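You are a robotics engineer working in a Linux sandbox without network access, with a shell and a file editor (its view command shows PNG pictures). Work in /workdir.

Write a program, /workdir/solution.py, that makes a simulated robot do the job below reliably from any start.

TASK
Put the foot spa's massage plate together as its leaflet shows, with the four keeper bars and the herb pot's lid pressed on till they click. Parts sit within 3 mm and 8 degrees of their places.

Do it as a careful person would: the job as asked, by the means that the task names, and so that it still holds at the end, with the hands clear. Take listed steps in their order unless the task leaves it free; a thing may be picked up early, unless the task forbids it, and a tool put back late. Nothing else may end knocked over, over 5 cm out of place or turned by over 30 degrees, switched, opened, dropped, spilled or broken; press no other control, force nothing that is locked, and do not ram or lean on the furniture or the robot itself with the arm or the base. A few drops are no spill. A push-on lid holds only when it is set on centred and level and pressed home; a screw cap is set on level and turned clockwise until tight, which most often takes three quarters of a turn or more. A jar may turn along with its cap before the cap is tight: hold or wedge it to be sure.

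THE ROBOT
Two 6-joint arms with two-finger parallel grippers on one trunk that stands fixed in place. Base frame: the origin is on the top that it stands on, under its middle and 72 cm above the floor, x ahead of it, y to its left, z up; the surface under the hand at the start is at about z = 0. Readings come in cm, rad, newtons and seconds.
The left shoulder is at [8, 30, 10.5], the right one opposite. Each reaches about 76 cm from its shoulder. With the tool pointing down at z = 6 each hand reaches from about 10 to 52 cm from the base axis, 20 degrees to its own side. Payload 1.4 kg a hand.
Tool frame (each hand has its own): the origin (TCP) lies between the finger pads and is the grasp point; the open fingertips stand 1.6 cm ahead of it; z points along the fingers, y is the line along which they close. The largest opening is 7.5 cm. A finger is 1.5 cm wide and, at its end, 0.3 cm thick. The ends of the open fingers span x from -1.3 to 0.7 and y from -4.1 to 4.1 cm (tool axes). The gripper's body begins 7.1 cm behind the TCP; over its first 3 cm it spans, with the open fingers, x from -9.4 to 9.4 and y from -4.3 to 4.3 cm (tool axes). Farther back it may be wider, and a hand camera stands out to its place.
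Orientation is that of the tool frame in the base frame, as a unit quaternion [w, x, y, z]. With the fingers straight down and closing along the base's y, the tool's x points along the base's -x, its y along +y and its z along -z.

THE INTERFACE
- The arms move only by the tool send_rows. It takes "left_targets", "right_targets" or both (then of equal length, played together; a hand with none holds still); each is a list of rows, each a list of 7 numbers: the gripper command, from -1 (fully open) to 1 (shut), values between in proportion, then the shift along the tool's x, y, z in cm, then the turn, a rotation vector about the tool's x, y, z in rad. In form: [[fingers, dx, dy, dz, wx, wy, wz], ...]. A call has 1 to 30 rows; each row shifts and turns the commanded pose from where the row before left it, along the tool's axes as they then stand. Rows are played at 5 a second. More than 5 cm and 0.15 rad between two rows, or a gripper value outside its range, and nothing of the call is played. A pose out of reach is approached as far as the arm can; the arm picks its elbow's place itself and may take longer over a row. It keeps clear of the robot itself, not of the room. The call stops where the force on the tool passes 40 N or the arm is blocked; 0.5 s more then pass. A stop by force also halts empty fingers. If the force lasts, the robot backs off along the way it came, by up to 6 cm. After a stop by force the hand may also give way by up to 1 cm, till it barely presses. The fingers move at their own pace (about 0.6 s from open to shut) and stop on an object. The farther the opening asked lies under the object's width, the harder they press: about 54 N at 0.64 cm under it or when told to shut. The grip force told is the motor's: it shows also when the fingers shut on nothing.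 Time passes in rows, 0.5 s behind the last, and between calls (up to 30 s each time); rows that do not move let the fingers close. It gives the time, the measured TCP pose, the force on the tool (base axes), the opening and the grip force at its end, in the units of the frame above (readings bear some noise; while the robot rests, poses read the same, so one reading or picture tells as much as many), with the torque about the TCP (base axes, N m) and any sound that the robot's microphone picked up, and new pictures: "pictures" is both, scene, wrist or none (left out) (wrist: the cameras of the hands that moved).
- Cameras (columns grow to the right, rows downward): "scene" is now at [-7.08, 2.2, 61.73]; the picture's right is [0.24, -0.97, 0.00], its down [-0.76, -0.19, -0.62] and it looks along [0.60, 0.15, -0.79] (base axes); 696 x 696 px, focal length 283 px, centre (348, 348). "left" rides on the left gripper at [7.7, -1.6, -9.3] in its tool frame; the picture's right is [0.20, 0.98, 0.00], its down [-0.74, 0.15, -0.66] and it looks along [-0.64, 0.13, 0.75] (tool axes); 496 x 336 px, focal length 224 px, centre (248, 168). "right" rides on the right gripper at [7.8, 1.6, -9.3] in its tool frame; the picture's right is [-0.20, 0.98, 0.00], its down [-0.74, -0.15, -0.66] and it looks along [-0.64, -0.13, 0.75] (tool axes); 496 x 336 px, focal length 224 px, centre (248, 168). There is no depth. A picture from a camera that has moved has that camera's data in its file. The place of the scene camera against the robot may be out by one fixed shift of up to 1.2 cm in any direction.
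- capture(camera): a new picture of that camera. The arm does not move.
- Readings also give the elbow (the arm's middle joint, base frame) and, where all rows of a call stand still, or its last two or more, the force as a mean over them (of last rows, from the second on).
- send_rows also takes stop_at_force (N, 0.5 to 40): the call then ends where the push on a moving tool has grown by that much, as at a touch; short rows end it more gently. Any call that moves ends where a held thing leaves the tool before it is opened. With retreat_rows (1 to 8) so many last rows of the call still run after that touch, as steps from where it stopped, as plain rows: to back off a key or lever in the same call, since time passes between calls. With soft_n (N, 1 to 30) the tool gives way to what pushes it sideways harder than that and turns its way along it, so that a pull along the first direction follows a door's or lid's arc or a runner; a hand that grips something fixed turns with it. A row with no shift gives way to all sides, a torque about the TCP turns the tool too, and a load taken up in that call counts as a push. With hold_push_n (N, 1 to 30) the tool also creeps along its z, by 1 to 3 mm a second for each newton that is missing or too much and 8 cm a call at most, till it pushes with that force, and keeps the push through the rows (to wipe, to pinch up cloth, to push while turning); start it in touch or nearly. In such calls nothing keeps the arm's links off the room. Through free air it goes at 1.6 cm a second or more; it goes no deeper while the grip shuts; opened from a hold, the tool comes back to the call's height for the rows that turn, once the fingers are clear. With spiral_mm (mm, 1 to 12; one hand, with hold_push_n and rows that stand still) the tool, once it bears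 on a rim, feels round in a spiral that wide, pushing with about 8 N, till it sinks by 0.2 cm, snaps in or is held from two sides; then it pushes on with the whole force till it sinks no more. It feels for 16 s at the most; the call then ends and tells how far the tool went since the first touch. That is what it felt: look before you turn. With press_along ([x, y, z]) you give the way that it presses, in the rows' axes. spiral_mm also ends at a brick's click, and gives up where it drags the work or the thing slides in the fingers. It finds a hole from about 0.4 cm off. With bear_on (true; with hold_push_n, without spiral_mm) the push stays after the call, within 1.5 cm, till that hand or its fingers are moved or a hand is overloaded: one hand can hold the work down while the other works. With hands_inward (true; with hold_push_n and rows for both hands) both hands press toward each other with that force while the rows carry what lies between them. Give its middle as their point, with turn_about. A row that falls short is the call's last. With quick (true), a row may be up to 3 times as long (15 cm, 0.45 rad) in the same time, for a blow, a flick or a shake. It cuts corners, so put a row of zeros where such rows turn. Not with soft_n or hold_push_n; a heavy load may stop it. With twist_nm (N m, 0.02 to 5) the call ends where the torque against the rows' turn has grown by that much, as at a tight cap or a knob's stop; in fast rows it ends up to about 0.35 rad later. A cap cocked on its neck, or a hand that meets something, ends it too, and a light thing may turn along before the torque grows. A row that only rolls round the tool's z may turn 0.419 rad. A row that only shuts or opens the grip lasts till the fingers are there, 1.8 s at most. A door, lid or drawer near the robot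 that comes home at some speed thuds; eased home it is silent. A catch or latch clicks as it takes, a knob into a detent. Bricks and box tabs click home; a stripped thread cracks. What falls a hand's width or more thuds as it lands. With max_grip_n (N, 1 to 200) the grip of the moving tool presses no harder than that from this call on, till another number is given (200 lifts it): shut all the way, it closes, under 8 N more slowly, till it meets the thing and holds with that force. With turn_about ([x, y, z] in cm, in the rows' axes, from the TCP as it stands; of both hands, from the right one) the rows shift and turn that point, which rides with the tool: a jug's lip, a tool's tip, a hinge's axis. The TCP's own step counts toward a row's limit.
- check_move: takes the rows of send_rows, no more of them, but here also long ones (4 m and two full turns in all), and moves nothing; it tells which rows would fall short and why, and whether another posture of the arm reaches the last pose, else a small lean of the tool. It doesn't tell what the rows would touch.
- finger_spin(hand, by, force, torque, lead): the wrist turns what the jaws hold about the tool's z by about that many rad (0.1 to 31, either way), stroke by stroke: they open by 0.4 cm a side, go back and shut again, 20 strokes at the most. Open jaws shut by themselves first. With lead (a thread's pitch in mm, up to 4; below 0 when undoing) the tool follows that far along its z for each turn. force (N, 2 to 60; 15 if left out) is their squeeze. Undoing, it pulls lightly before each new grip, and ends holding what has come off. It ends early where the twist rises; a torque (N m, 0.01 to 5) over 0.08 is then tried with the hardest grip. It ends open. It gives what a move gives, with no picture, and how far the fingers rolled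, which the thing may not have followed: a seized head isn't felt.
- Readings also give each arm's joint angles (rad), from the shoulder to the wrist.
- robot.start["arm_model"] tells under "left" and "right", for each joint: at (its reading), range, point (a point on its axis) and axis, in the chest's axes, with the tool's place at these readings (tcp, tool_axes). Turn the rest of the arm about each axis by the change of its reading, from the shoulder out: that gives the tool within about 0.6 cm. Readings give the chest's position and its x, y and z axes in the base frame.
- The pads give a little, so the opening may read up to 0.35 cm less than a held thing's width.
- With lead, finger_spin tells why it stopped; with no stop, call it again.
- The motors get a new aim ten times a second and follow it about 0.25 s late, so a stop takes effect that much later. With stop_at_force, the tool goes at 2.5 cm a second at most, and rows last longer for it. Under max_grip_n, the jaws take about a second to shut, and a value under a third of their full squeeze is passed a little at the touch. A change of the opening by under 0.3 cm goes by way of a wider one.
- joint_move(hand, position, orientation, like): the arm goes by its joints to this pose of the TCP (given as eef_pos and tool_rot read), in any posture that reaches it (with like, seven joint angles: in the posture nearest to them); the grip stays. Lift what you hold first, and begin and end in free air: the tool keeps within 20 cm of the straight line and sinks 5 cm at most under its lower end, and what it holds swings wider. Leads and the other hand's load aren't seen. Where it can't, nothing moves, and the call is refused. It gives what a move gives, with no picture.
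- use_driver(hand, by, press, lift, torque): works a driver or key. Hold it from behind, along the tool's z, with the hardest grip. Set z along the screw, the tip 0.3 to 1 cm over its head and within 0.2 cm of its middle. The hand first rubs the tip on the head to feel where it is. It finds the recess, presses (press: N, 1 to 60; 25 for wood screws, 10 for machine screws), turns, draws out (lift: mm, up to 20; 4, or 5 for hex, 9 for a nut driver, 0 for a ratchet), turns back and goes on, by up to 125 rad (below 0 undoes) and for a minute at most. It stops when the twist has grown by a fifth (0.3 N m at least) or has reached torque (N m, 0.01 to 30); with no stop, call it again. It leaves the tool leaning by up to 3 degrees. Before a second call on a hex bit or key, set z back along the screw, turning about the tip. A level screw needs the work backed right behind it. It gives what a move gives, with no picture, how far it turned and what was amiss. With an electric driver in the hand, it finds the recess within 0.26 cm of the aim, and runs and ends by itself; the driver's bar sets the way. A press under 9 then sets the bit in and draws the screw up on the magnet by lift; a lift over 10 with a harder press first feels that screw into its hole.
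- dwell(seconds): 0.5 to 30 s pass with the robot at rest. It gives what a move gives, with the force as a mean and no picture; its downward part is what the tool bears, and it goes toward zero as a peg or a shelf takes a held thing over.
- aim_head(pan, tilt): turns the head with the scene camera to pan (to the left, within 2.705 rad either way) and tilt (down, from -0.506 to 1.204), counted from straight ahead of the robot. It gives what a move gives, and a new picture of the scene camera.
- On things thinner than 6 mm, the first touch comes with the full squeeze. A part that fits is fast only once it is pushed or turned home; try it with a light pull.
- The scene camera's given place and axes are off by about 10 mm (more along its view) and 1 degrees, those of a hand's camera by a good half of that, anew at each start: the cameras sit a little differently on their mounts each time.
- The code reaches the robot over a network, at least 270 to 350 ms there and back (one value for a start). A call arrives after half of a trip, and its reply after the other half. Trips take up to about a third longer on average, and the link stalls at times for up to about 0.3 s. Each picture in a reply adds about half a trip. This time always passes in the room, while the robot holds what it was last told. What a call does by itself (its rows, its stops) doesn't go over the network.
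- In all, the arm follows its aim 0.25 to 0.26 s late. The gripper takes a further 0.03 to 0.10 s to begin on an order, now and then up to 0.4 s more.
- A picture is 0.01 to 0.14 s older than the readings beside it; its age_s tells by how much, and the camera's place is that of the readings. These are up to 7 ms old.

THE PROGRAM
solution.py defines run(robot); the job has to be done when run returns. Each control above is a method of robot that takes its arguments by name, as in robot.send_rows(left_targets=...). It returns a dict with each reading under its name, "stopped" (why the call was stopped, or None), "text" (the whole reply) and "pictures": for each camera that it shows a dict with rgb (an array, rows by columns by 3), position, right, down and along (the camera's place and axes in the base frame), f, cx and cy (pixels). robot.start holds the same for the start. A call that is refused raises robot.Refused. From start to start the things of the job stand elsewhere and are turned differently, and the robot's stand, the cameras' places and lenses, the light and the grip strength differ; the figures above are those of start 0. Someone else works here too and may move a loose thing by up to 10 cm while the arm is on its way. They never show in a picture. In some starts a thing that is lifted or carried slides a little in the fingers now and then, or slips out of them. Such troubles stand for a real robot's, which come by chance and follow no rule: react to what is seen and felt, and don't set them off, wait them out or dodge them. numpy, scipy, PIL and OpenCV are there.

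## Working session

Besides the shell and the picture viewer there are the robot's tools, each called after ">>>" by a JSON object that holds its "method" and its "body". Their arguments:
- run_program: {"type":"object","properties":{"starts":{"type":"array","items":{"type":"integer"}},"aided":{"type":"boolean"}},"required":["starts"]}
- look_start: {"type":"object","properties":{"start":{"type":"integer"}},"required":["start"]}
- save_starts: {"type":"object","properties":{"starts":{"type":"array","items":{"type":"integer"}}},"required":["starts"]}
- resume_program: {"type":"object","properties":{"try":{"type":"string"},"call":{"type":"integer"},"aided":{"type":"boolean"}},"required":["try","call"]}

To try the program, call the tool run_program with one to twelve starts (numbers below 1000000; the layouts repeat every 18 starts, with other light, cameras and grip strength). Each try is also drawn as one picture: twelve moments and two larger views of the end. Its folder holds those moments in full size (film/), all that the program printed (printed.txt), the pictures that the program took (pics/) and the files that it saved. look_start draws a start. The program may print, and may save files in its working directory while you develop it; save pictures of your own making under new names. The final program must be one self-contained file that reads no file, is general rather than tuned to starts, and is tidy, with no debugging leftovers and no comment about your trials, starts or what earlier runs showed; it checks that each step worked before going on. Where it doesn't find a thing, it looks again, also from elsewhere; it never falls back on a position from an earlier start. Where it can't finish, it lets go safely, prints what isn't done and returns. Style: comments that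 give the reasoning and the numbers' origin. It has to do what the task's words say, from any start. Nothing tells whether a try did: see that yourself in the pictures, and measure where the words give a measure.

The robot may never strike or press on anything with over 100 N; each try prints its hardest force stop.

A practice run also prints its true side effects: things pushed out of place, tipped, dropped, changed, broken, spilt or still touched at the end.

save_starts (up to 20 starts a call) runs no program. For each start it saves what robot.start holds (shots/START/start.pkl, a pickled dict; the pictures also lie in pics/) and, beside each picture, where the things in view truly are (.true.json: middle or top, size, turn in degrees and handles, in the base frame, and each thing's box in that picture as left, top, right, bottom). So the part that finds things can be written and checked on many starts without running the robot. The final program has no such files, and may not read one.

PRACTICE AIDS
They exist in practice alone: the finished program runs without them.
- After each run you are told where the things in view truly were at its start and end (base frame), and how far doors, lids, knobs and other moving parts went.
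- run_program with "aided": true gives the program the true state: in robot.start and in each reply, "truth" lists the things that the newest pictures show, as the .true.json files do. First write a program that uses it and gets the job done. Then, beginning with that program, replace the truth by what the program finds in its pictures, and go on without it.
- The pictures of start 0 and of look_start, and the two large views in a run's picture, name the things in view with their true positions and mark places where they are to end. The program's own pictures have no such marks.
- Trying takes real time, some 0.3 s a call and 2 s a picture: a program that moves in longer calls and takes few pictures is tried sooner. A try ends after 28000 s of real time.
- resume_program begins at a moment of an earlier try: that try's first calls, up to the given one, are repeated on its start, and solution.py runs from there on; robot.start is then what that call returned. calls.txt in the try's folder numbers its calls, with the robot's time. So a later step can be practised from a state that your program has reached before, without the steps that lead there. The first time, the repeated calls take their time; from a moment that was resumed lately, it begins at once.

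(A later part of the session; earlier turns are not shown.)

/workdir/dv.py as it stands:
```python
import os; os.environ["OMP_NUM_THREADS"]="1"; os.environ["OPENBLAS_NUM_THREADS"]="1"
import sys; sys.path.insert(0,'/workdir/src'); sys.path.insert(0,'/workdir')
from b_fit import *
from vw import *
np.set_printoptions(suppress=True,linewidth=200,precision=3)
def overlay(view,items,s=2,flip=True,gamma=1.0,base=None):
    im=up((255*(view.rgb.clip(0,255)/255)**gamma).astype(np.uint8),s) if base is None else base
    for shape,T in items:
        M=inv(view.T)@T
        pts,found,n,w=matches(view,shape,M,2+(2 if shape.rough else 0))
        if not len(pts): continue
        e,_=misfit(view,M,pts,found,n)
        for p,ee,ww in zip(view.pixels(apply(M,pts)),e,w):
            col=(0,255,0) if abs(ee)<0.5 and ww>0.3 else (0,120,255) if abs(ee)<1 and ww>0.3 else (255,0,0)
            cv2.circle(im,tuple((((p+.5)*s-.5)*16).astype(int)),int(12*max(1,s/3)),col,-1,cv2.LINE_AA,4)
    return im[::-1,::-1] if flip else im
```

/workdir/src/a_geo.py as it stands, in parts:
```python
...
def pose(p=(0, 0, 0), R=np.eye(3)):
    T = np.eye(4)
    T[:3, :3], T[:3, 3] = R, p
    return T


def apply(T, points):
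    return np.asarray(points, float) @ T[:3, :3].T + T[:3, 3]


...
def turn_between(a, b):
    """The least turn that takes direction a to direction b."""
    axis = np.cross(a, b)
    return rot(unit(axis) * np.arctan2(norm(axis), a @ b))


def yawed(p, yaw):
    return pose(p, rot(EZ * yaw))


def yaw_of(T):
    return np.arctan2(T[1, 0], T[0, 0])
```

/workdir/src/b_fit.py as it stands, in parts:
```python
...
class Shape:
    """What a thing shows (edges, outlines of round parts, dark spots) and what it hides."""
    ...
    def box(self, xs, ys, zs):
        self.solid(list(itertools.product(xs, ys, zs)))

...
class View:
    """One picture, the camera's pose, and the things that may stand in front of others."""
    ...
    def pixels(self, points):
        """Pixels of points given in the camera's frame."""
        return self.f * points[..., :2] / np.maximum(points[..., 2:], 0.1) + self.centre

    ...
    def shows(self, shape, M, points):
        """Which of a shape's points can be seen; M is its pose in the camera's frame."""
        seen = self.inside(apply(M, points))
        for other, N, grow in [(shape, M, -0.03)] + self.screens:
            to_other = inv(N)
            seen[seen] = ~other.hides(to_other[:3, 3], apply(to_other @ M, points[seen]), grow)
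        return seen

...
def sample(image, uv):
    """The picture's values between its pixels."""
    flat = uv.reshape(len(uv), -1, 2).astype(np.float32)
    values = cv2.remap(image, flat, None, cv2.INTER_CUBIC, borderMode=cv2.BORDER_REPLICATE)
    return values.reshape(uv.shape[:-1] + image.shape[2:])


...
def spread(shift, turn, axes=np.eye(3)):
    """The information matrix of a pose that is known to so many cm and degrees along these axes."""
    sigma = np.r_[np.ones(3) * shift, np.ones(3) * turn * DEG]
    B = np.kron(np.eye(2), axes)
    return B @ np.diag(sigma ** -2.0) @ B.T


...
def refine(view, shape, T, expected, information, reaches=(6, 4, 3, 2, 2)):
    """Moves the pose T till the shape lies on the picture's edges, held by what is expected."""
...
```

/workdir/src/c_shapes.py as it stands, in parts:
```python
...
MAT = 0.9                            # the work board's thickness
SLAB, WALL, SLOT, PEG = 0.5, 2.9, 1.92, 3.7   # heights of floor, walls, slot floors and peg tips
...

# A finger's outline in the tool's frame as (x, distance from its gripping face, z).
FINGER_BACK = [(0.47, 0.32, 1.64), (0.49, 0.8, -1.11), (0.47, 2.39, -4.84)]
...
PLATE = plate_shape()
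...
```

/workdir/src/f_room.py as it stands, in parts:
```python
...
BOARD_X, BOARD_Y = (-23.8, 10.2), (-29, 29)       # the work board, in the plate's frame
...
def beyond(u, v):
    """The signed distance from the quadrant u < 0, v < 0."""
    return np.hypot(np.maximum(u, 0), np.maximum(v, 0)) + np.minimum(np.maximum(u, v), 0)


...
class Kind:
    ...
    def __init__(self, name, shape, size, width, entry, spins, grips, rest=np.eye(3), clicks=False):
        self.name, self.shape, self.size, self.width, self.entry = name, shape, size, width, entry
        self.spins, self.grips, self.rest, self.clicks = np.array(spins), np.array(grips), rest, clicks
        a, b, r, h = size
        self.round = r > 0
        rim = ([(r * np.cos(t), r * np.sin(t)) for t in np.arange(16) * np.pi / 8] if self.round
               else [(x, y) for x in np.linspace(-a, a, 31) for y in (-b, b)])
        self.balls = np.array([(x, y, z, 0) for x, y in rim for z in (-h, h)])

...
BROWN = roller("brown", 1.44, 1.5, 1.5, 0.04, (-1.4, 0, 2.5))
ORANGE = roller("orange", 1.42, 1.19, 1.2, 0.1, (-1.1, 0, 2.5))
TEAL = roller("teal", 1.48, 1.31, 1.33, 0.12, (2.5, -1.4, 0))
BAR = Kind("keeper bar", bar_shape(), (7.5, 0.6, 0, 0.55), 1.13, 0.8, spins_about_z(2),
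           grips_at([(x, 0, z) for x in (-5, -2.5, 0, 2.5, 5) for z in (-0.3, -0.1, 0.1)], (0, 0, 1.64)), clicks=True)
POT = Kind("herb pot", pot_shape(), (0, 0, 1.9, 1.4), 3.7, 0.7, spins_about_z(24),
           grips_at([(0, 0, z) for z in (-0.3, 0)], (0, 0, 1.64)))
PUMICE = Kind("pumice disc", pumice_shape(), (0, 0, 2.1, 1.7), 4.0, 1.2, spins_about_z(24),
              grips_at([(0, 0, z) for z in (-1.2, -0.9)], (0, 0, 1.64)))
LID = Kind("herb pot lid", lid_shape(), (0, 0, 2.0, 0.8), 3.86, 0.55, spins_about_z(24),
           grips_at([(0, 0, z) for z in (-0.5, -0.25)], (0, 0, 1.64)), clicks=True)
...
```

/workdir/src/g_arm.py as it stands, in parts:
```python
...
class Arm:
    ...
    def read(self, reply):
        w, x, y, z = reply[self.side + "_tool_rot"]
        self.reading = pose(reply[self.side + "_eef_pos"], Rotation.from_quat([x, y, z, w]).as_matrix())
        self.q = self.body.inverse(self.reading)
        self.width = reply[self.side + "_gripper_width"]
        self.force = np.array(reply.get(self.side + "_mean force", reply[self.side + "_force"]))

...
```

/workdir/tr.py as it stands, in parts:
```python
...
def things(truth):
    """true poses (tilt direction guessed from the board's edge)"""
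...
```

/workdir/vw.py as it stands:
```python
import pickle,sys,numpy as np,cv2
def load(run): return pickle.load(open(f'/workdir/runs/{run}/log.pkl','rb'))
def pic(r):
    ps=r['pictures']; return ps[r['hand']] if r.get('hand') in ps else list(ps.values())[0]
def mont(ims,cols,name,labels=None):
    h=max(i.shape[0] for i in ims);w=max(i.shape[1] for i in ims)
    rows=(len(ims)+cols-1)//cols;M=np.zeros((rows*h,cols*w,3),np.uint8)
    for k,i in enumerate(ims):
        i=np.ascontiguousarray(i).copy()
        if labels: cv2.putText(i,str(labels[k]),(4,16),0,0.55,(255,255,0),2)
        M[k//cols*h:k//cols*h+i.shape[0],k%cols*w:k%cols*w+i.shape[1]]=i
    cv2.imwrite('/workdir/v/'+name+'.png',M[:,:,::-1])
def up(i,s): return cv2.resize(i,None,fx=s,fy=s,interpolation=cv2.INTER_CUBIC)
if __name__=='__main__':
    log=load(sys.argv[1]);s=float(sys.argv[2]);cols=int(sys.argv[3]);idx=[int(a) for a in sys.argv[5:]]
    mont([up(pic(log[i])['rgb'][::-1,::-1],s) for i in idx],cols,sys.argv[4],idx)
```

View /workdir/v/a.png

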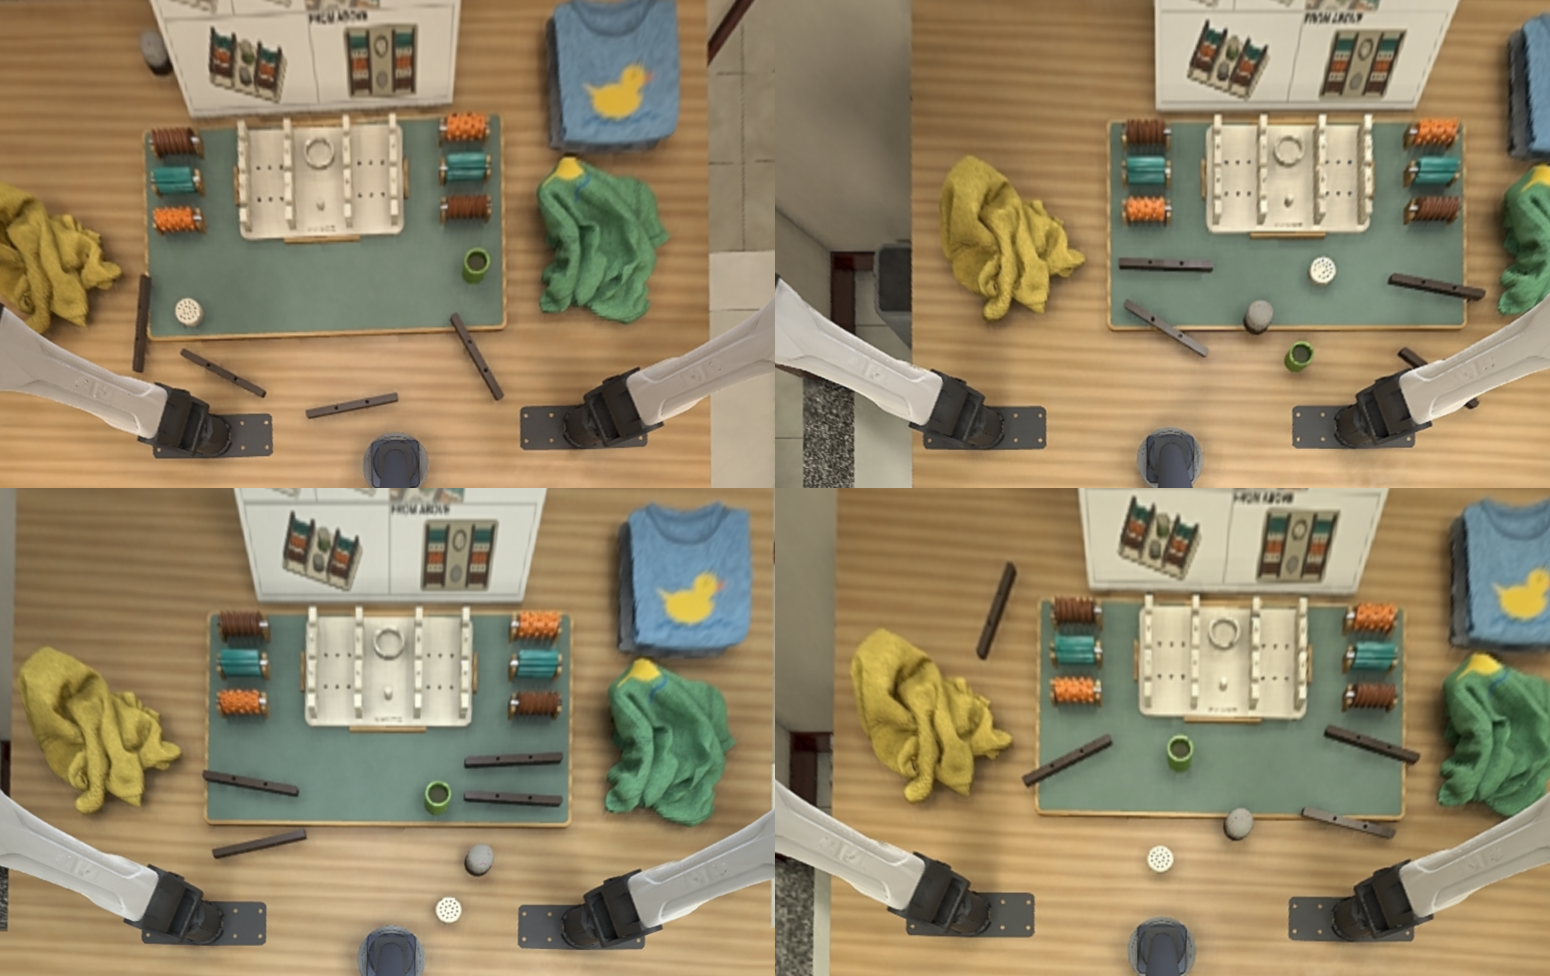

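```bash
cd /workdir; for s in 1 5 9 12; do awk '/^==/{n=$2 " " $3} /heard/{h=h " " $NF} /down:/{d=$0} /check/{c=$0} /TRUTH/{gsub(/\(.*/,"",d); sub(/.*down: /,"",d); sub(/.*check ./,"",c); split(d,a," "); print n, "|", a[2],a[3],a[4],a[5],a[6], "|", c, h; h=""}' runs/010_start$s/notes.txt; done | sort | sed 's/ roller//; s/herb //; s/keeper //; s/ disc//'
```

```text
brown | 0.1:0.14/4N -0.1:0.06/6N -0.3:-0.00/12N   |  0.98/41 (1.4 -0.4 -0.3 | 0.4 -0.0 1.9) 
brown | 0.1:0.15/6N -0.1:0.10/11N -0.3:0.03/15N   |  0.90/49 (-0.3 0.4 -1.2 | 1.9 0.0 0.4) 
brown | 0.1:0.18/0N -0.1:0.06/0N -0.3:-0.02/5N   |  0.84/49 (-0.2 -1.0 0.0 | 0.4 0.0 0.2) 
brown | 0.1:0.19/1N -0.1:0.07/0N -0.3:-0.04/4N   |  0.98/43 (1.2 -0.1 -0.9 | -0.7 -0.0 -1.3) 
brown | 0.1:0.26/-3N -0.1:0.12/3N -0.3:0.01/4N   |  0.90/49 (-0.2 0.0 -0.1 | 0.1 -0.0 -0.3) 
brown | 0.1:0.32/0N -0.1:0.07/1N -0.3:0.01/4N   |  0.95/42 (-0.1 -0.3 -0.6 | 0.5 -0.0 -0.0) 
brown | 0.1:0.32/0N -0.1:0.13/0N -0.3:-0.00/5N   |  0.96/49 (0.4 -1.1 -1.6 | -0.7 -0.0 -0.9) 
pot | 0.1:0.15/3N -0.1:0.12/6N -0.3:0.10/8N   |  0.92/118 (0.7 1.0 2.8 | 1.5 -1.1 0.0) 
pot | 0.1:0.16/0N -0.1:0.06/2N -0.3:0.05/7N   |  0.79/120 (0.2 1.0 1.6 | 1.7 -0.5 -0.0) 
pot | 0.1:0.20/-0N -0.1:-0.03/6N -0.3:-0.08/6N   |  0.89/116 (0.6 1.3 2.5 | 2.0 -1.1 0.0) 
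pot | 0.1:0.20/1N -0.1:0.14/3N -0.3:0.06/8N -0.6:-0.12/9N -0.9:-0.17/14N |  0.82/141 (-0.0 0.6 0.7 | -0.7 -0.9 -0.3)  snap
pot | 0.1:0.24/3N -0.1:0.23/3N -0.3:0.15/6N -0.6:0.09/8N -0.9:-0.03/11N |  0.85/140 (1.0 -0.0 1.3 | 0.8 -0.8 -0.8)  snap
pot | 0.1:0.31/4N -0.1:0.27/2N -0.3:0.22/7N -0.6:0.16/9N -0.9:0.01/12N |  0.87/141 (0.8 0.4 1.2 | 0.5 -0.0 -0.7)  snap
pot | 0.1:0.46/-1N -0.1:0.28/1N -0.3:0.22/-0N -0.6:-0.25/0N -0.9:-0.41/0N |  0.91/141 (1.2 4.2 -14.5 | 12.9 -1.6 -0.5) 
bar | 0.1:0.04/3N -0.1:-0.05/6N -0.3:-0.10/8N -0.6:-0.15/13N -0.9:-0.20/16N |  0.96/98 (0.6 0.3 -0.1 | 0.6 -0.5 0.7)  snap
bar | 0.1:0.10/0N -0.1:0.05/8N -0.3:0.02/13N -0.6:-0.06/14N -0.9:-0.12/21N |  0.90/103 (-0.4 0.6 3.5 | 5.3 0.5 -0.4)  snap pop
bar | 0.1:0.10/2N -0.1:-0.02/3N -0.3:-0.09/9N -0.6:-0.12/12N -0.9:-0.21/20N |  0.99/103 (-0.2 -0.4 1.2 | -6.0 -0.1 -0.2)  snap
bar | 0.1:0.11/0N -0.1:-0.05/5N -0.3:-0.10/7N -0.6:-0.15/12N -0.9:-0.22/18N |  0.93/97 (-2.1 -0.6 -0.7 | -4.5 -2.4 -0.1)  snap
bar | 0.1:0.20/2N -0.1:0.03/4N -0.3:-0.03/6N -0.6:-0.11/15N -0.9:-0.20/20N |  0.92/89 (1.6 -0.6 -0.8 | -3.8 -0.4 -0.5)  snap
bar | 0.1:0.21/2N -0.1:0.07/5N -0.3:0.04/7N -0.6:-0.01/11N -0.9:-0.05/14N |  0.92/98 (0.8 -0.1 -0.5 | -0.6 -0.9 0.1)  snap
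bar | 0.1:0.26/0N -0.1:-0.03/2N -0.3:-0.12/3N -0.6:-0.21/10N -0.9:-0.27/16N |  0.98/99 (0.1 -0.5 1.0 | -6.1 0.1 -0.2)  snap
bar | 0.1:0.33/0N -0.1:0.16/0N -0.3:-0.03/3N -0.6:-0.10/9N -0.9:-0.16/13N |  0.94/93 (1.8 0.1 0.0 | -0.3 0.1 0.1)  snap
bar | 0.1:0.37/-0N -0.1:0.20/2N -0.3:0.07/4N -0.6:0.01/9N -0.9:-0.04/11N |  0.91/98 (0.5 0.1 0.3 | -0.1 -0.4 0.3)  snap pop
bar | 0.1:0.37/0N -0.1:0.22/0N -0.3:0.08/5N -0.6:0.02/12N -0.9:-0.03/17N |  0.92/98 (0.3 -0.0 0.0 | 0.1 -0.5 0.1)  snap
bar | 0.1:0.64/12N -0.1:0.57/15N -0.3:0.52/17N -0.6:0.43/22N -0.9:0.38/22N |  0.87/100 (0.2 0.0 0.5 | 0.4 -0.5 -0.5)  snap pop snap
bar | 0.1:0.73/11N -0.1:0.68/11N -0.3:0.66/12N -0.6:0.58/14N -0.9:0.50/20N |  0.97/98 (1.5 -1.5 10.1 | -1.3 -8.2 -0.1) 
orange | 0.1:0.01/1N -0.1:-0.05/4N -0.3:-0.09/7N   |  0.96/70 (0.2 -1.8 -1.9 | -0.7 -0.1 -1.4) 
orange | 0.1:0.08/0N -0.1:-0.09/0N -0.3:-0.21/7N   |  0.94/81 (-0.6 -0.1 -1.0 | -1.7 -0.0 -1.1) 
orange | 0.1:0.20/-1N -0.1:0.05/0N -0.3:-0.11/2N   |  0.84/80 (-0.1 0.7 -0.3 | 0.5 0.0 0.6) 
orange | 0.1:0.23/1N -0.1:-0.01/1N -0.3:-0.15/5N   |  0.93/76 (0.4 -0.6 -2.1 | -1.4 -0.0 -0.5) 
orange | 0.1:0.27/-1N -0.1:0.08/0N -0.3:-0.11/-0N   |  0.84/81 (0.0 0.0 -0.5 | 1.8 0.0 -0.8) 
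orange | 0.1:0.33/-0N -0.1:0.16/-0N -0.3:-0.04/0N   |  0.85/81 (0.1 -0.2 -0.2 | 1.5 0.0 -0.2) 
orange | 0.1:0.33/0N -0.1:0.13/-0N -0.3:-0.05/-1N   |  0.92/74 (-0.2 0.2 -1.3 | 2.5 0.0 -1.4) 
orange | 0.1:0.79/11N -0.1:0.73/12N -0.3:0.70/16N   |  0.71/90 (1.5 -1.0 4.9 | 6.4 -0.0 -0.8) 
pumice | 0.1:0.02/1N -0.1:-0.00/5N -0.3:-0.05/9N   |  0.85/96 (0.3 -0.0 0.4 | 0.0 0.3 -0.0) 
pumice | 0.1:0.32/-1N -0.1:0.24/-2N -0.3:0.06/-0N   |  0.86/97 (0.7 -0.1 0.8 | 0.2 0.5 0.0) 
pumice | 0.1:1.09/19N -0.1:1.05/21N -0.3:1.00/22N   |  0.80/70 (-0.2 1.5 5.4 | -0.3 -0.3 -1.4)  pop
teal | 0.1:0.03/1N -0.1:-0.07/0N -0.3:-0.26/3N   |  0.88/81 (0.7 -0.2 -1.1 | -0.5 -0.0 -0.1) 
teal | 0.1:0.06/-0N -0.1:0.02/2N -0.3:-0.05/7N   |  0.90/81 (0.0 -0.7 -0.1 | -0.9 -0.0 0.6) 
teal | 0.1:0.14/0N -0.1:0.10/0N -0.3:-0.05/2N   |  0.99/75 (1.1 0.3 -0.7 | 1.1 0.0 -0.7) 
teal | 0.1:0.21/1N -0.1:0.05/-0N -0.3:-0.19/0N   |  0.81/81 (0.3 -0.5 -0.5 | -0.6 -0.0 0.1) 
teal | 0.1:0.22/1N -0.1:-0.02/0N -0.3:-0.12/2N   |  0.99/81 (0.6 -0.1 -1.5 | 0.6 -0.0 -0.0) 
teal | 0.1:0.27/1N -0.1:0.18/0N -0.3:0.01/0N   |  0.96/81 (0.3 -0.0 -1.1 | 0.6 -0.0 -0.8) 
```

```bash
cd /workdir; cat > src/i_survey.py <<'E'
from h_plan import *
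# --------------------------------------------------------------------------------------
# Survey: finding the board and the loose parts by colour, in pictures redrawn from above.
# --------------------------------------------------------------------------------------

CELL = 0.25                          # about one pixel of the scene camera
TABLE = np.stack(np.meshgrid(np.arange(0, 78, CELL), np.arange(-62, 62, CELL), [0], indexing="ij"), axis=-1)[:, :, 0]

# Measured colours as log(red / green), log(blue / green) and log(brightness), each relative to
# the plate's white, which takes out a camera's cast: (means, spreads).
PALETTE = {
    BROWN: ((0.37, -0.31, -1.3), (0.08, 0.1, 0.4)),
    ORANGE: ((0.54, -0.68, -0.85), (0.09, 0.18, 0.4)),
    TEAL: ((-0.65, 0.05, -1), (0.16, 0.06, 0.4)),
    BAR: ((0.09, -0.02, -1.15), (0.05, 0.06, 0.35)),
    POT: ((-0.26, -0.55, -1.1), (0.08, 0.14, 0.45)),
    PUMICE: ((-0.01, 0.04, -0.5), (0.04, 0.05, 0.3)),
    LID: ((0, 0, 0), (0.04, 0.05, 0.2)),
    "mat": ((-0.19, 0.01, -0.55), (0.04, 0.04, 0.3)),
    "wood": ((0.17, -0.26, -0.4), (0.06, 0.11, 0.3)),
    "black": ((0, 0.08, -1.7), (0.06, 0.08, 0.4)),
    "green cloth": ((-0.55, -0.2, -0.9), (0.12, 0.07, 0.4)),
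    "yellow cloth": ((0.05, -0.8, -0.7), (0.06, 0.2, 0.4)),
    "blue cloth": ((-0.3, 0.3, -0.5), (0.1, 0.1, 0.4))}


def from_above(view, height):
    return sample(view.rgb, view.pixels(apply(inv(view.T), TABLE + EZ * height))).clip(0)


def stencil_axes(reach, yaw):
    """For each cell of a square stencil, its place in a frame that is turned by yaw."""
    u, v = np.mgrid[-reach:reach + CELL / 2:CELL, -reach:reach + CELL / 2:CELL]
    return u * np.cos(yaw) + v * np.sin(yaw), v * np.cos(yaw) - u * np.sin(yaw)


def mean_over(image, stencil):
    return cv2.filter2D(image, -1, np.float32(stencil / stencil.sum()), borderType=cv2.BORDER_CONSTANT)


def off_board(x, y):
    """How far outside the board a place in the plate's frame lies; negative on the board."""
    return beyond(np.abs(x - np.mean(BOARD_X)) - np.ptp(BOARD_X) / 2, np.abs(y) - BOARD_Y[1])


def find_plate(view):
    """The plate's pose, or None.  The view's camera is corrected so that it sees the plate there."""
    top = np.log(from_above(view, MAT) + 10)
    green = top[..., 1] - top[..., 0]
    green = np.clip(green - np.median(green), 0, 0.25)       # the mat is greener than the wood
    guesses = []
    for yaw in np.arange(-30, 31, 3) * DEG:
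        x, y = stencil_axes(42, yaw)
        outside, plate = off_board(x, y), (np.abs(x) < 8.5) & (np.abs(y) < 13)
        score = mean_over(green, (outside < -0.7) & ~plate) - mean_over(green, (-0.7 < outside) & (outside < 2) | plate)
        guesses.append((score.max(), yawed(TABLE.reshape(-1, 3)[score.argmax()] + EZ * MAT, yaw)))
    guess = max(guesses, key=lambda guess: guess[0])[1]
    fit = refine(view, BOARD, guess, guess, spread(2, 2), (8, 6, 4, 3, 2, 2))
    if fit.share < 0.6:
        return None
    # The board lies level on the table, so its seeming tilt and height are the camera's errors.
    eye = view.T[:3, 3]
    x, y, _ = eye + turn_between(fit.T[:3, 2], EZ) @ (fit.T[:3, 3] - eye)
    plate = yawed((x, y, MAT), yaw_of(fit.T))
    view.T = plate @ inv(fit.T) @ view.T
    return plate


def white_of(view, plate):
    """The colour of the plate's lit floor in this picture."""
    points = np.array(list(itertools.product(range(-7, 8), range(-10, 11), [SLAB])), float)
    M = inv(view.T) @ plate
    colours = sample(view.rgb, view.pixels(apply(M, points[view.shows(PLATE, M, points)])))
    return np.median(colours[colours.sum(axis=1) >= np.median(colours.sum(axis=1))], axis=0)


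def tints(top, white):
    """For each colour of the palette, how likely each cell is to show it."""
    log = np.log(top / np.float32(white) + 0.03)
    features = np.dstack([log[..., 0] - log[..., 1], log[..., 2] - log[..., 1], log.mean(axis=2)])
    likely = {name: (1 + (((features - np.float32(mean)) / np.float32(sigma)) ** 2).sum(axis=2) / 6) ** -4.5
              / np.float32(np.prod(sigma)) for name, (mean, sigma) in PALETTE.items()}
    total = sum(likely.values())
    return {name: value / total for name, value in likely.items()}


def blobs(tint, kind, count):
    """The best (score, place, yaw) of patches of the kind's size with little of its colour around."""
    a, b, r, h = kind.size
    a, b, r = (h, r, 0) if kind.lies else (a, b, r)
    yaws = np.arange(0, 180, 180 if r else 3 if kind is BAR else 15) * DEG
    scores = []
    for yaw in yaws:
        x, y = stencil_axes(np.ceil(a + r + 3), yaw)
        outside = beyond(np.abs(x) - a, np.abs(y) - b) - r
        scores.append(mean_over(tint, outside < 0) - 1.5 * mean_over(tint, (1 < outside) & (outside < 2.2)))
    scores, found = np.array(scores), []
    for _ in range(count):
        k, i, j = np.unravel_index(scores.argmax(), scores.shape)
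        found.append((scores[k, i, j], TABLE[i, j], yaws[k]))
        x, y, _ = np.moveaxis(apply(inv(yawed(TABLE[i, j], yaws[k])), TABLE), -1, 0)
        scores[:, (np.abs(x) < 1.5 * (a + r)) & (np.abs(y) < b + r + 0.8)] = -1
    return found
E
python3 - <<'E'
import re
p='/workdir/src/c_shapes.py';s=open(p).read()
s=s.replace('''# A finger's outline''','''def board_shape():
    """The mat on the work board and the plate's outline: what can be made out from afar."""
    s = Shape()
    for x, k in ((-23.1, -1), (9.55, 1)):
        s.line((x, -27, 0), (x, 27, 0), k * EX, 70)
        s.line((-22, 28.37 * k, 0), (8.5, 28.37 * k, 0), k * EY, 45)
        s.line((-7, 13 * k, 0.3), (7, 13 * k, 0.3), -k * EY, 20)
    s.line((-8.5, -11.5, 0.2), (-8.5, 11.5, 0.2), EX, 30)
    s.box((-7.5, 7.5), (-12, 12), (1, WALL))
    return s


BOARD = board_shape()


# A finger's outline''',1)
open(p,'w').write(s)
p='/workdir/src/f_room.py';s=open(p).read()
s=s.replace("        self.round = r > 0\n","        self.round, self.lies = r > 0, rest[2, 2] < 0.5\n")
open(p,'w').write(s)
E
cat > t10.py <<'E'
from dv import *; from i_survey import *; import tr,time
S=pickle.load(open('scenes.pkl','rb'));ims=[]
for k,(st,r,_) in S.items():
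    t0=time.time();v=View(r['pictures']['scene']);P=find_plate(v)
    seen={(t['name'],tuple(t['centre'])):t for t in st['truth']+r['truth'] if 'centre' in t};Pt,th=tr.things(list(seen.values()))
    if P is None: print(k,'NO PLATE');continue
    W=white_of(v,P);top=from_above(v,1.6);tt=tints(top,W)
    loc=apply(inv(P),TABLE);ok=~((np.abs(loc[...,0])<9)&(np.abs(loc[...,1])<13.5))
    v.screens=[(Shape(),np.eye(4),0)];lf=Shape();lf.box((0,9),(-21,21),(0,30));v.screens=[(lf,inv(v.T)@P@pose((11.7,0,-MAT),rot(EY*20*DEG)),0)]
    ok&=v.shows(Shape(),inv(v.T),(TABLE+EZ*1.6).reshape(-1,3)).reshape(ok.shape)
    line=f'{k[4:]:8}{(P[:2,3]-Pt[:2,3]).round(1)} {yaw_of(P)/DEG:.1f} '
    for kind in(BROWN,ORANGE,TEAL,BAR,POT,PUMICE,LID):
        tr_=[T for kk,T in th if kk is kind];bl=blobs(tt[kind]*ok,kind,len(tr_)+2);good=[];bad=[];err=[]
        for s,p,yaw in bl:
            d=[]
            for T in tr_:
                Tp=P@inv(Pt)@T;e=v.T[:3,3];pp=e+(p+EZ*1.6-e)*(e[2]-Tp[2,3])/(e[2]-1.6);d.append(norm(pp-Tp[:3,3]))
            (good if min(d)<1.8 else bad).append(s);err.append(min(d) if min(d)<1.8 else 0)
        line+=f'|{min(good,default=0):.2f}>{max(bad):.2f} e{max(err):.1f}'+('!' if len(good)!=len(tr_) else ' ')
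    print(line,f'{time.time()-t0:.1f}s')
    if k in('011_start0','011_start16','010_start5','011_start10'): ims.append(up((255*np.dstack([tt[BAR]+tt[LID]+.5*tt[PUMICE],tt[POT]+tt[LID]+.5*tt[PUMICE]+.5*tt[BROWN],tt[TEAL]+tt[LID]+tt[PUMICE]+tt[ORANGE]*.5])*ok[...,None]).clip(0,255).astype(np.uint8)[::-1,::-1],1.4))
mont(ims,2,'a')
E
python3 t10.py
```

```text
start1  [0.5 0.7] 0.3 |0.90>0.41 e0.4 |0.67>0.30 e0.3 |0.89>0.28 e0.3 |0.77>0.65 e0.1!|0.68>0.24 e0.3 |0.50>0.47 e0.1 |0.67>0.53 e0.4  6.6s
start12 [0.1 0.1] -0.4 |0.90>0.51 e0.4 |0.68>0.27 e0.3 |0.92>0.25 e0.2 |0.62>0.49 e0.3!|0.64>0.20 e0.0 |0.78>0.43 e0.2 |0.90>0.40 e0.6  5.5s
start5  [ 2.  -0.9] 0.4 |0.90>0.86 e0.4 |0.71>0.22 e0.4 |0.85>0.27 e0.5 |0.56>0.52 e1.3!|0.61>0.22 e0.3 |0.66>0.47 e0.5 |0.80>0.29 e0.2  6.6s
start9  [-3.  -1.5] -0.2 |0.91>0.63 e0.7 |0.70>0.31 e0.5 |0.92>0.25 e0.6 |0.35>0.47 e1.3!|0.46>0.45 e1.2 |0.60>0.44 e1.3 |0.79>0.41 e1.3  6.5s
start0  [-1.1  1.4] 1.1 |0.87>0.58 e0.4 |0.78>0.24 e0.4 |0.88>0.27 e0.3 |0.64>0.58 e0.5!|0.73>0.20 e0.2 |0.67>0.50 e0.6 |0.88>0.32 e0.5  6.9s
start1  [0.6 0.8] 0.3 |0.91>0.43 e0.3 |0.73>0.26 e0.5 |0.87>0.29 e0.3 |0.79>0.67 e0.2!|0.64>0.24 e0.2 |0.49>0.46 e0.3 |0.70>0.52 e0.3  6.0s
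start10 [-2.3 -0.7] -0.2 |0.78>0.52 e0.8 |0.18>0.19 e1.6!|0.90>0.25 e0.8 |0.47>0.50 e1.5!|0.72>0.39 e0.2 |0.50>0.48 e1.3 |0.83>0.49 e1.4  6.5s
start13 [ 1.  -1.1] -0.1 |0.87>0.45 e0.2 |0.58>0.35 e0.4 |0.90>0.17 e0.2 |0.66>0.64 e0.4!|0.68>0.48 e0.5 |0.55>0.48 e0.3 |0.81>0.39 e0.2  6.6s
start14 [-0.8 -0.5] -0.8 |0.88>0.45 e0.5 |0.76>0.22 e0.3 |0.93>0.25 e0.2 |0.45>0.63 e0.5 |0.63>0.21 e0.5 |0.58>0.42 e0.2 |0.81>0.57 e0.2  7.1s
start16 [ 1.  -1.1] 0.3 |0.83>0.40 e0.2 |0.64>0.25 e0.4 |0.90>0.23 e0.3 |0.30>0.64 e0.4!|0.65>0.48 e0.6 |0.62>0.49 e0.3 |0.77>0.31 e0.4  6.9s
start2  [-1.1 -1.5] 0.8 |0.84>0.48 e1.1 |0.64>0.27 e1.6 |0.17>0.30 e1.6!|0.58>0.49 e0.9!|0.71>0.37 e0.4 |0.59>0.46 e0.8 |0.85>0.51 e1.1  6.5s
start3  [-0.9 -1. ] -0.2 |0.91>0.58 e0.3 |0.79>0.35 e0.3 |0.92>0.25 e0.4 |0.42>0.55 e0.2!|0.75>0.24 e0.3 |0.59>0.41 e0.1 |0.88>0.46 e0.4  6.6s
start4  [ 0.1 -0.4] 0.7 |0.86>0.50 e0.4 |0.55>0.31 e0.3 |0.88>0.27 e0.5 |0.69>0.58 e0.4!|0.67>0.32 e0.4 |0.41>0.50 e0.0 |0.77>0.55 e0.5  7.4s
start6  [ 0.3 -1.1] -0.6 |0.87>0.57 e0.4 |0.65>0.33 e0.3 |0.88>0.26 e0.4 |0.59>0.73 e0.3!|0.60>0.46 e0.5 |0.55>0.42 e0.2 |0.62>0.43 e0.4  7.2s
start7  [ 0.7 -1.1] -0.8 |0.82>0.63 e0.2 |0.61>0.29 e0.4 |0.84>0.17 e0.5 |0.73>0.59 e0.2!|0.66>0.46 e0.2 |0.54>0.47 e0.2 |0.84>0.47 e0.6  6.9s
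start8  [-0.1  0.2] 0.9 |0.84>0.42 e0.3 |0.61>0.22 e0.2 |0.89>0.27 e0.6 |0.48>0.68 e0.6!|0.65>0.20 e0.4 |0.68>0.42 e0.1 |0.81>0.52 e0.2  6.7s
start12 [0.3 0. ] -0.4 |0.90>0.52 e0.4 |0.73>0.26 e0.4 |0.93>0.25 e0.2 |0.64>0.53 e0.7!|0.64>0.25 e0.1 |0.78>0.43 e0.3 |0.91>0.41 e0.6  7.4s
start21 [-0.8 -2. ] -0.8 |0.92>0.62 e0.4 |0.78>0.34 e0.4 |0.92>0.25 e0.3 |0.52>0.66 e0.3!|0.74>0.21 e0.4 |0.64>0.45 e0.0 |0.87>0.44 e0.4  6.0s
start3  [-0.8 -0.9] -0.2 |0.91>0.58 e0.4 |0.73>0.37 e0.3 |0.91>0.24 e0.3 |0.43>0.60 e0.4!|0.77>0.24 e0.2 |0.57>0.42 e0.1 |0.88>0.48 e0.3  6.3s
start39 [-0.6  0.8] 0.5 |0.92>0.65 e0.4 |0.76>0.35 e0.2 |0.92>0.27 e0.3 |0.51>0.51 e0.3!|0.73>0.22 e0.2 |0.59>0.42 e0.1 |0.82>0.46 e0.3  6.6s
```

View /workdir/v/a.png

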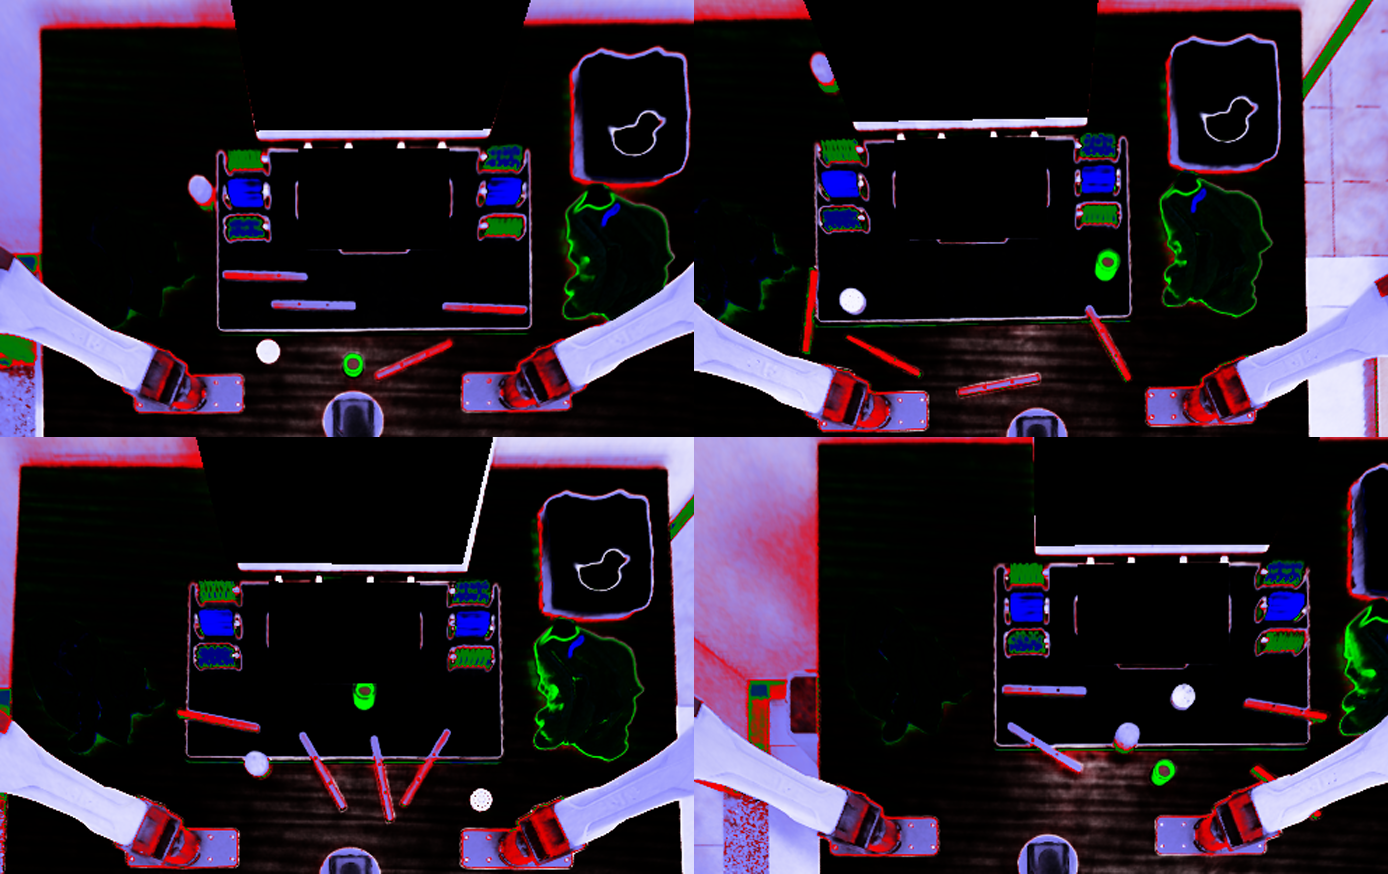

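```bash
cd /workdir; python3 - <<'E'
p='/workdir/src/c_shapes.py';s=open(p).read()
s=s.replace('''what can be made out from afar."""
    s = Shape()''','''what can be made out from afar."""
    s = Shape(filter_=(2.5, -1.9, 0))            # darkens the green mat, not wood and white''')
open(p,'w').write(s)
p='/workdir/src/i_survey.py';s=open(p).read()
a=s.index('# Measured colours');b=s.index('def from_above')
s=s[:a]+'''# Measured colours as log(red / green), log(blue / green) and log(brightness), each relative to
# the plate's white, which takes out a camera's cast: (means, spreads).
PALETTE = {
    "brown": ((0.37, -0.31, -1.3), (0.08, 0.1, 0.4)),
    "orange": ((0.54, -0.68, -0.85), (0.09, 0.18, 0.4)),
    "teal": ((-0.65, 0.05, -1), (0.16, 0.06, 0.4)),
    "green": ((-0.26, -0.55, -1.1), (0.08, 0.14, 0.45)),
    "dark": ((0.09, -0.02, -1.25), (0.07, 0.07, 0.35)),
    "grey": ((0.01, 0.03, -0.55), (0.05, 0.05, 0.3)),
    "white": ((0, 0, 0), (0.04, 0.05, 0.2)),
    "mat": ((-0.19, 0.01, -0.55), (0.04, 0.04, 0.3)),
    "wood": ((0.17, -0.24, -0.4), (0.06, 0.11, 0.3)),
    "green cloth": ((-0.55, -0.2, -0.9), (0.12, 0.07, 0.4)),
    "yellow cloth": ((0.05, -0.8, -0.7), (0.06, 0.2, 0.4)),
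    "blue cloth": ((-0.3, 0.3, -0.5), (0.1, 0.1, 0.4))}
# How much each colour speaks for a kind; a bar's sheen is grey, and the herbs are dark.
LOOKS = {BROWN: {"brown": 1}, ORANGE: {"orange": 1, "brown": 0.3}, TEAL: {"teal": 1}, BAR: {"dark": 1, "grey": 0.9},
         POT: {"green": 1.2, "dark": 0.3}, PUMICE: {"grey": 1.1, "dark": 0.6}, LID: {"white": 1.1}}


'''+s[b:]
a=s.index('def mean_over');b=s.index('def off_board')
s=s[:a]+'''def filtered(image, stencil):
    return cv2.filter2D(np.float32(image), -1, np.float32(stencil), borderType=cv2.BORDER_CONSTANT)


'''+s[b:]
s=s.replace('''        score = mean_over(green, (outside < -0.7) & ~plate) - mean_over(green, (-0.7 < outside) & (outside < 2) | plate)
''','''        mat, rest = (outside < -0.7) & ~plate, (-0.7 < outside) & (outside < 2) | plate
        score = filtered(green, mat / mat.sum() - rest / rest.sum())
''').replace("np.arange(-30, 31, 3) * DEG","np.arange(-30, 31, 2.5) * DEG")
s=s.replace("(8, 6, 4, 3, 2, 2))","(10, 8, 6, 4, 3, 2, 2))")
a=s.index('def blobs')
s=s[:a]+'''def blobs(tint, plain, kind, count):
    """The best (score, place, yaw) of patches that have the kind's size and tint, and plain ground around."""
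    a, b, r, h = kind.size
    a, b, r = (h, r, 0) if kind.lies else (a, b, r)
    yaws = np.arange(0, 180, 180 if r else 3 if kind is BAR else 15) * DEG
    scores = []
    for yaw in yaws:
        x, y = stencil_axes(np.ceil(a + r + 3), yaw)
        outside = beyond(np.abs(x) - a, np.abs(y) - b) - r
        inner, ring = outside < 0, (1 < outside) & (outside < 2.2)
        scores.append(filtered(tint, inner / inner.sum()) + filtered(plain, ring / ring.sum()) - 1)
    scores, found = np.array(scores), []
    for _ in range(count):
        k, i, j = np.unravel_index(scores.argmax(), scores.shape)
        found.append((scores[k, i, j], TABLE[i, j], yaws[k]))
        x, y, _ = np.moveaxis(apply(inv(yawed(TABLE[i, j], yaws[k])), TABLE), -1, 0)
        scores[:, (np.abs(x) < 1.5 * (a + r)) & (np.abs(y) < b + r + 0.8)] = -1
    return found
'''
open(p,'w').write(s)
p='/workdir/t10.py';s=open(p).read()
s=s.replace("blobs(tt[kind]*ok,kind,len(tr_)+2)","blobs(sum(w*tt[c] for c,w in LOOKS[kind].items())*ok,np.where(ok,tt['mat']+tt['wood'],.6),kind,len(tr_)+2)")
s=s[:s.index("    if k in(")]
s=s.replace("('!' if len(good)!=len(tr_) else ' ')","('!' if len(good)<len(tr_) else ' ')").replace("min(good,default=0)","sorted(good+[0]*4)[::-1][len(tr_)-1]").replace("max(bad)","max(bad,default=0)")
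s=s.replace("seen={(t['name'],tuple(t['centre'])):t","seen={(t['name'],tuple(np.round(np.array(t['centre'])/1.0))):t")
open(p,'w').write(s)
E
python3 t10.py
```

```text
start1  [0.6 0.8] 0.3 |0.62>0.16 e0.3 |0.50>0.12 e0.3 |0.70>-0.00 e0.2 |0.70>0.40 e0.4 |0.70>0.01 e0.2 |0.43>0.47 e0.3 |0.80>0.69 e0.3  6.3s
start12 [0.2 0.1] -0.4 |0.70>0.17 e0.2 |0.58>0.17 e0.2 |0.76>-0.00 e0.2 |0.69>0.44 e0.4 |0.75>0.08 e0.1 |0.76>0.50 e0.2 |0.99>0.22 e0.5  4.9s
start5  [ 2.1 -0.9] 0.4 |0.68>0.08 e0.4 |0.52>0.13 e0.5 |0.63>-0.01 e0.1 |0.76>0.43 e0.3 |0.61>-0.01 e0.3 |0.67>0.52 e0.2 |0.90>0.22 e0.2  4.9s
start9  [ 0.1 -1.2] -0.4 |0.73>0.15 e0.3 |0.55>0.16 e0.5 |0.73>0.01 e0.3 |0.68>0.41 e0.3 |0.40>0.01 e0.2 |0.56>0.50 e0.0 |0.88>0.48 e0.2  5.0s
start0  [-1.1  1.4] 1.1 |0.68>0.06 e0.4 |0.63>0.26 e0.4 |0.73>-0.00 e0.4 |0.70>0.46 e0.9 |0.88>0.18 e0.2 |0.52>0.53 e0.4 |0.98>0.30 e0.6  5.3s
start1  [0.6 0.8] 0.3 |0.65>0.13 e0.3 |0.54>0.11 e0.5 |0.65>-0.01 e0.2 |0.72>0.39 e0.4 |0.67>0.01 e0.2 |0.44>0.47 e0.4 |0.81>0.69 e0.3  4.7s
start10 [ 0.8 -1. ] -0.1 |0.53>0.09 e0.4 |0.58>0.22 e0.1 |0.66>0.01 e0.1 |0.74>0.44 e0.5 |0.75>0.13 e0.9 |0.00>0.53 e0.0!|0.91>0.62 e0.4  4.7s
start13 [ 1.1 -1. ] -0.1 |0.69>0.20 e0.5 |0.54>0.12 e0.5 |0.67>0.00 e0.5 |0.75>0.46 e0.6 |0.76>0.11 e0.4 |0.00>0.57 e0.0!|0.88>0.45 e0.3  4.9s
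start14 [-0.7 -0.6] -0.8 |0.65>0.10 e0.2 |0.63>0.19 e0.3 |0.76>-0.00 e0.2 |0.79>0.42 e0.3 |0.72>0.10 e0.4 |0.51>0.52 e0.2 |0.90>0.51 e0.4  5.1s
start16 [ 1.  -1.1] 0.2 |0.66>0.20 e0.4 |0.57>0.10 e0.5 |0.68>0.00 e0.3 |0.00>0.46 e0.4!|0.73>0.10 e0.4 |0.56>0.52 e0.2 |0.93>0.36 e0.4  5.3s
start2  [-0.7  0.9] 1.1 |0.61>0.16 e0.4 |0.52>0.12 e0.6 |0.65>0.04 e0.2 |0.69>0.41 e0.4 |0.86>0.07 e0.3 |0.39>0.51 e0.2 |0.93>0.40 e0.5  5.3s
start3  [-0.9 -1. ] -0.3 |0.73>0.08 e0.3 |0.59>0.15 e0.3 |0.71>-0.00 e0.1 |0.69>0.41 e0.5 |0.90>0.19 e0.3 |0.55>0.52 e0.3 |0.97>0.59 e0.4  5.4s
start4  [ 0.2 -0.4] 0.7 |0.59>0.20 e0.4 |0.47>0.07 e0.6 |0.59>-0.01 e0.5 |0.58>0.43 e1.0 |0.76>0.12 e0.2 |0.00>0.54 e0.0!|0.89>0.70 e0.5  5.4s
start6  [ 0.3 -1. ] -0.6 |0.66>0.17 e0.4 |0.49>0.10 e0.8 |0.60>-0.00 e0.2 |0.63>0.45 e0.3 |0.72>0.10 e0.5 |0.00>0.53 e0.0!|0.77>0.45 e0.3  5.2s
start7  [ 0.7 -1.1] -0.8 |0.63>0.16 e0.3 |0.55>0.11 e0.6 |0.62>-0.00 e0.2 |0.65>0.45 e0.6 |0.81>0.11 e0.7 |0.49>0.55 e0.3 |0.93>0.52 e0.5  5.4s
start8  [-0.2  0.2] 0.9 |0.47>0.16 e0.3 |0.47>0.13 e0.3 |0.57>0.01 e0.4 |0.72>0.44 e0.3 |0.71>0.12 e0.4 |0.65>0.54 e0.3 |0.90>0.48 e0.2  5.3s
start12 [ 0.3 -0. ] -0.4 |0.69>0.09 e0.4 |0.60>0.17 e0.3 |0.76>-0.00 e0.2 |0.68>0.45 e0.7 |0.74>0.07 e0.1 |0.75>0.51 e0.1 |0.99>0.23 e0.5  5.3s
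start21 [-0.8 -2. ] -0.7 |0.71>0.10 e0.4 |0.60>0.16 e0.4 |0.72>-0.00 e0.3 |0.64>0.43 e0.5 |0.91>0.21 e0.3 |0.59>0.53 e0.3 |0.96>0.57 e0.3  5.4s
start3  [-0.8 -0.9] -0.2 |0.72>0.07 e0.3 |0.56>0.14 e0.4 |0.69>-0.00 e0.1 |0.00>0.68 e0.3!|0.92>0.16 e0.2 |0.55>0.53 e0.4 |0.96>0.60 e0.3  5.2s
start39 [-0.5  0.8] 0.5 |0.72>0.08 e0.3 |0.60>0.16 e0.4 |0.71>-0.01 e0.2 |0.00>0.69 e0.5!|0.89>0.17 e0.2 |0.53>0.51 e0.2 |0.92>0.61 e0.2  5.2s
```

```bash
cd /workdir; cat > t11.py <<'E'
from dv import *; from i_survey import *; import tr,time
S=pickle.load(open('scenes.pkl','rb'));ims=[]
for k in('011_start1','011_start10','011_start13','011_start4','011_start6','011_start0'):
    st,r,_=S[k];v=View(r['pictures']['scene']);P=find_plate(v)
    W=white_of(v,P);top=from_above(v,1.6);tt=tints(top,W)
    loc=apply(inv(P),TABLE);ok=~((np.abs(loc[...,0])<9)&(np.abs(loc[...,1])<13.5))
    lf=Shape();lf.box((0,9),(-21,21),(0,30));v.screens=[(lf,inv(v.T)@P@pose((11.7,0,-MAT),rot(EY*20*DEG)),0)]
    ok&=v.shows(Shape(),inv(v.T),(TABLE+EZ*1.6).reshape(-1,3)).reshape(ok.shape)
    for kind in(PUMICE,LID):
      tint=sum(w*tt[c] for c,w in LOOKS[kind].items())*ok;pl=np.where(ok,tt['mat']+tt['wood'],.6)
      for s,p,yaw in blobs(tint,pl,kind,4 if kind is PUMICE else 2):
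        i,j=int(p[0]/CELL),int((p[1]+62)/CELL);c=lambda a:np.pad(a,((24,24),(24,24),(0,0)))[i:i+48,j:j+48][::-1,::-1]
        im=np.vstack([up(c(top).clip(0,255).astype(np.uint8),2.5),up(c((255*np.dstack([tint,pl,0*pl]).clip(0,1)).astype(np.uint8)),2.5)]);ims.append((im,f'{kind.name[:2]} {s:.2f}'))
mont([i for i,_ in ims],12,'a',[l for _,l in ims])
E
python3 t11.py
```

```text
(no output)
```

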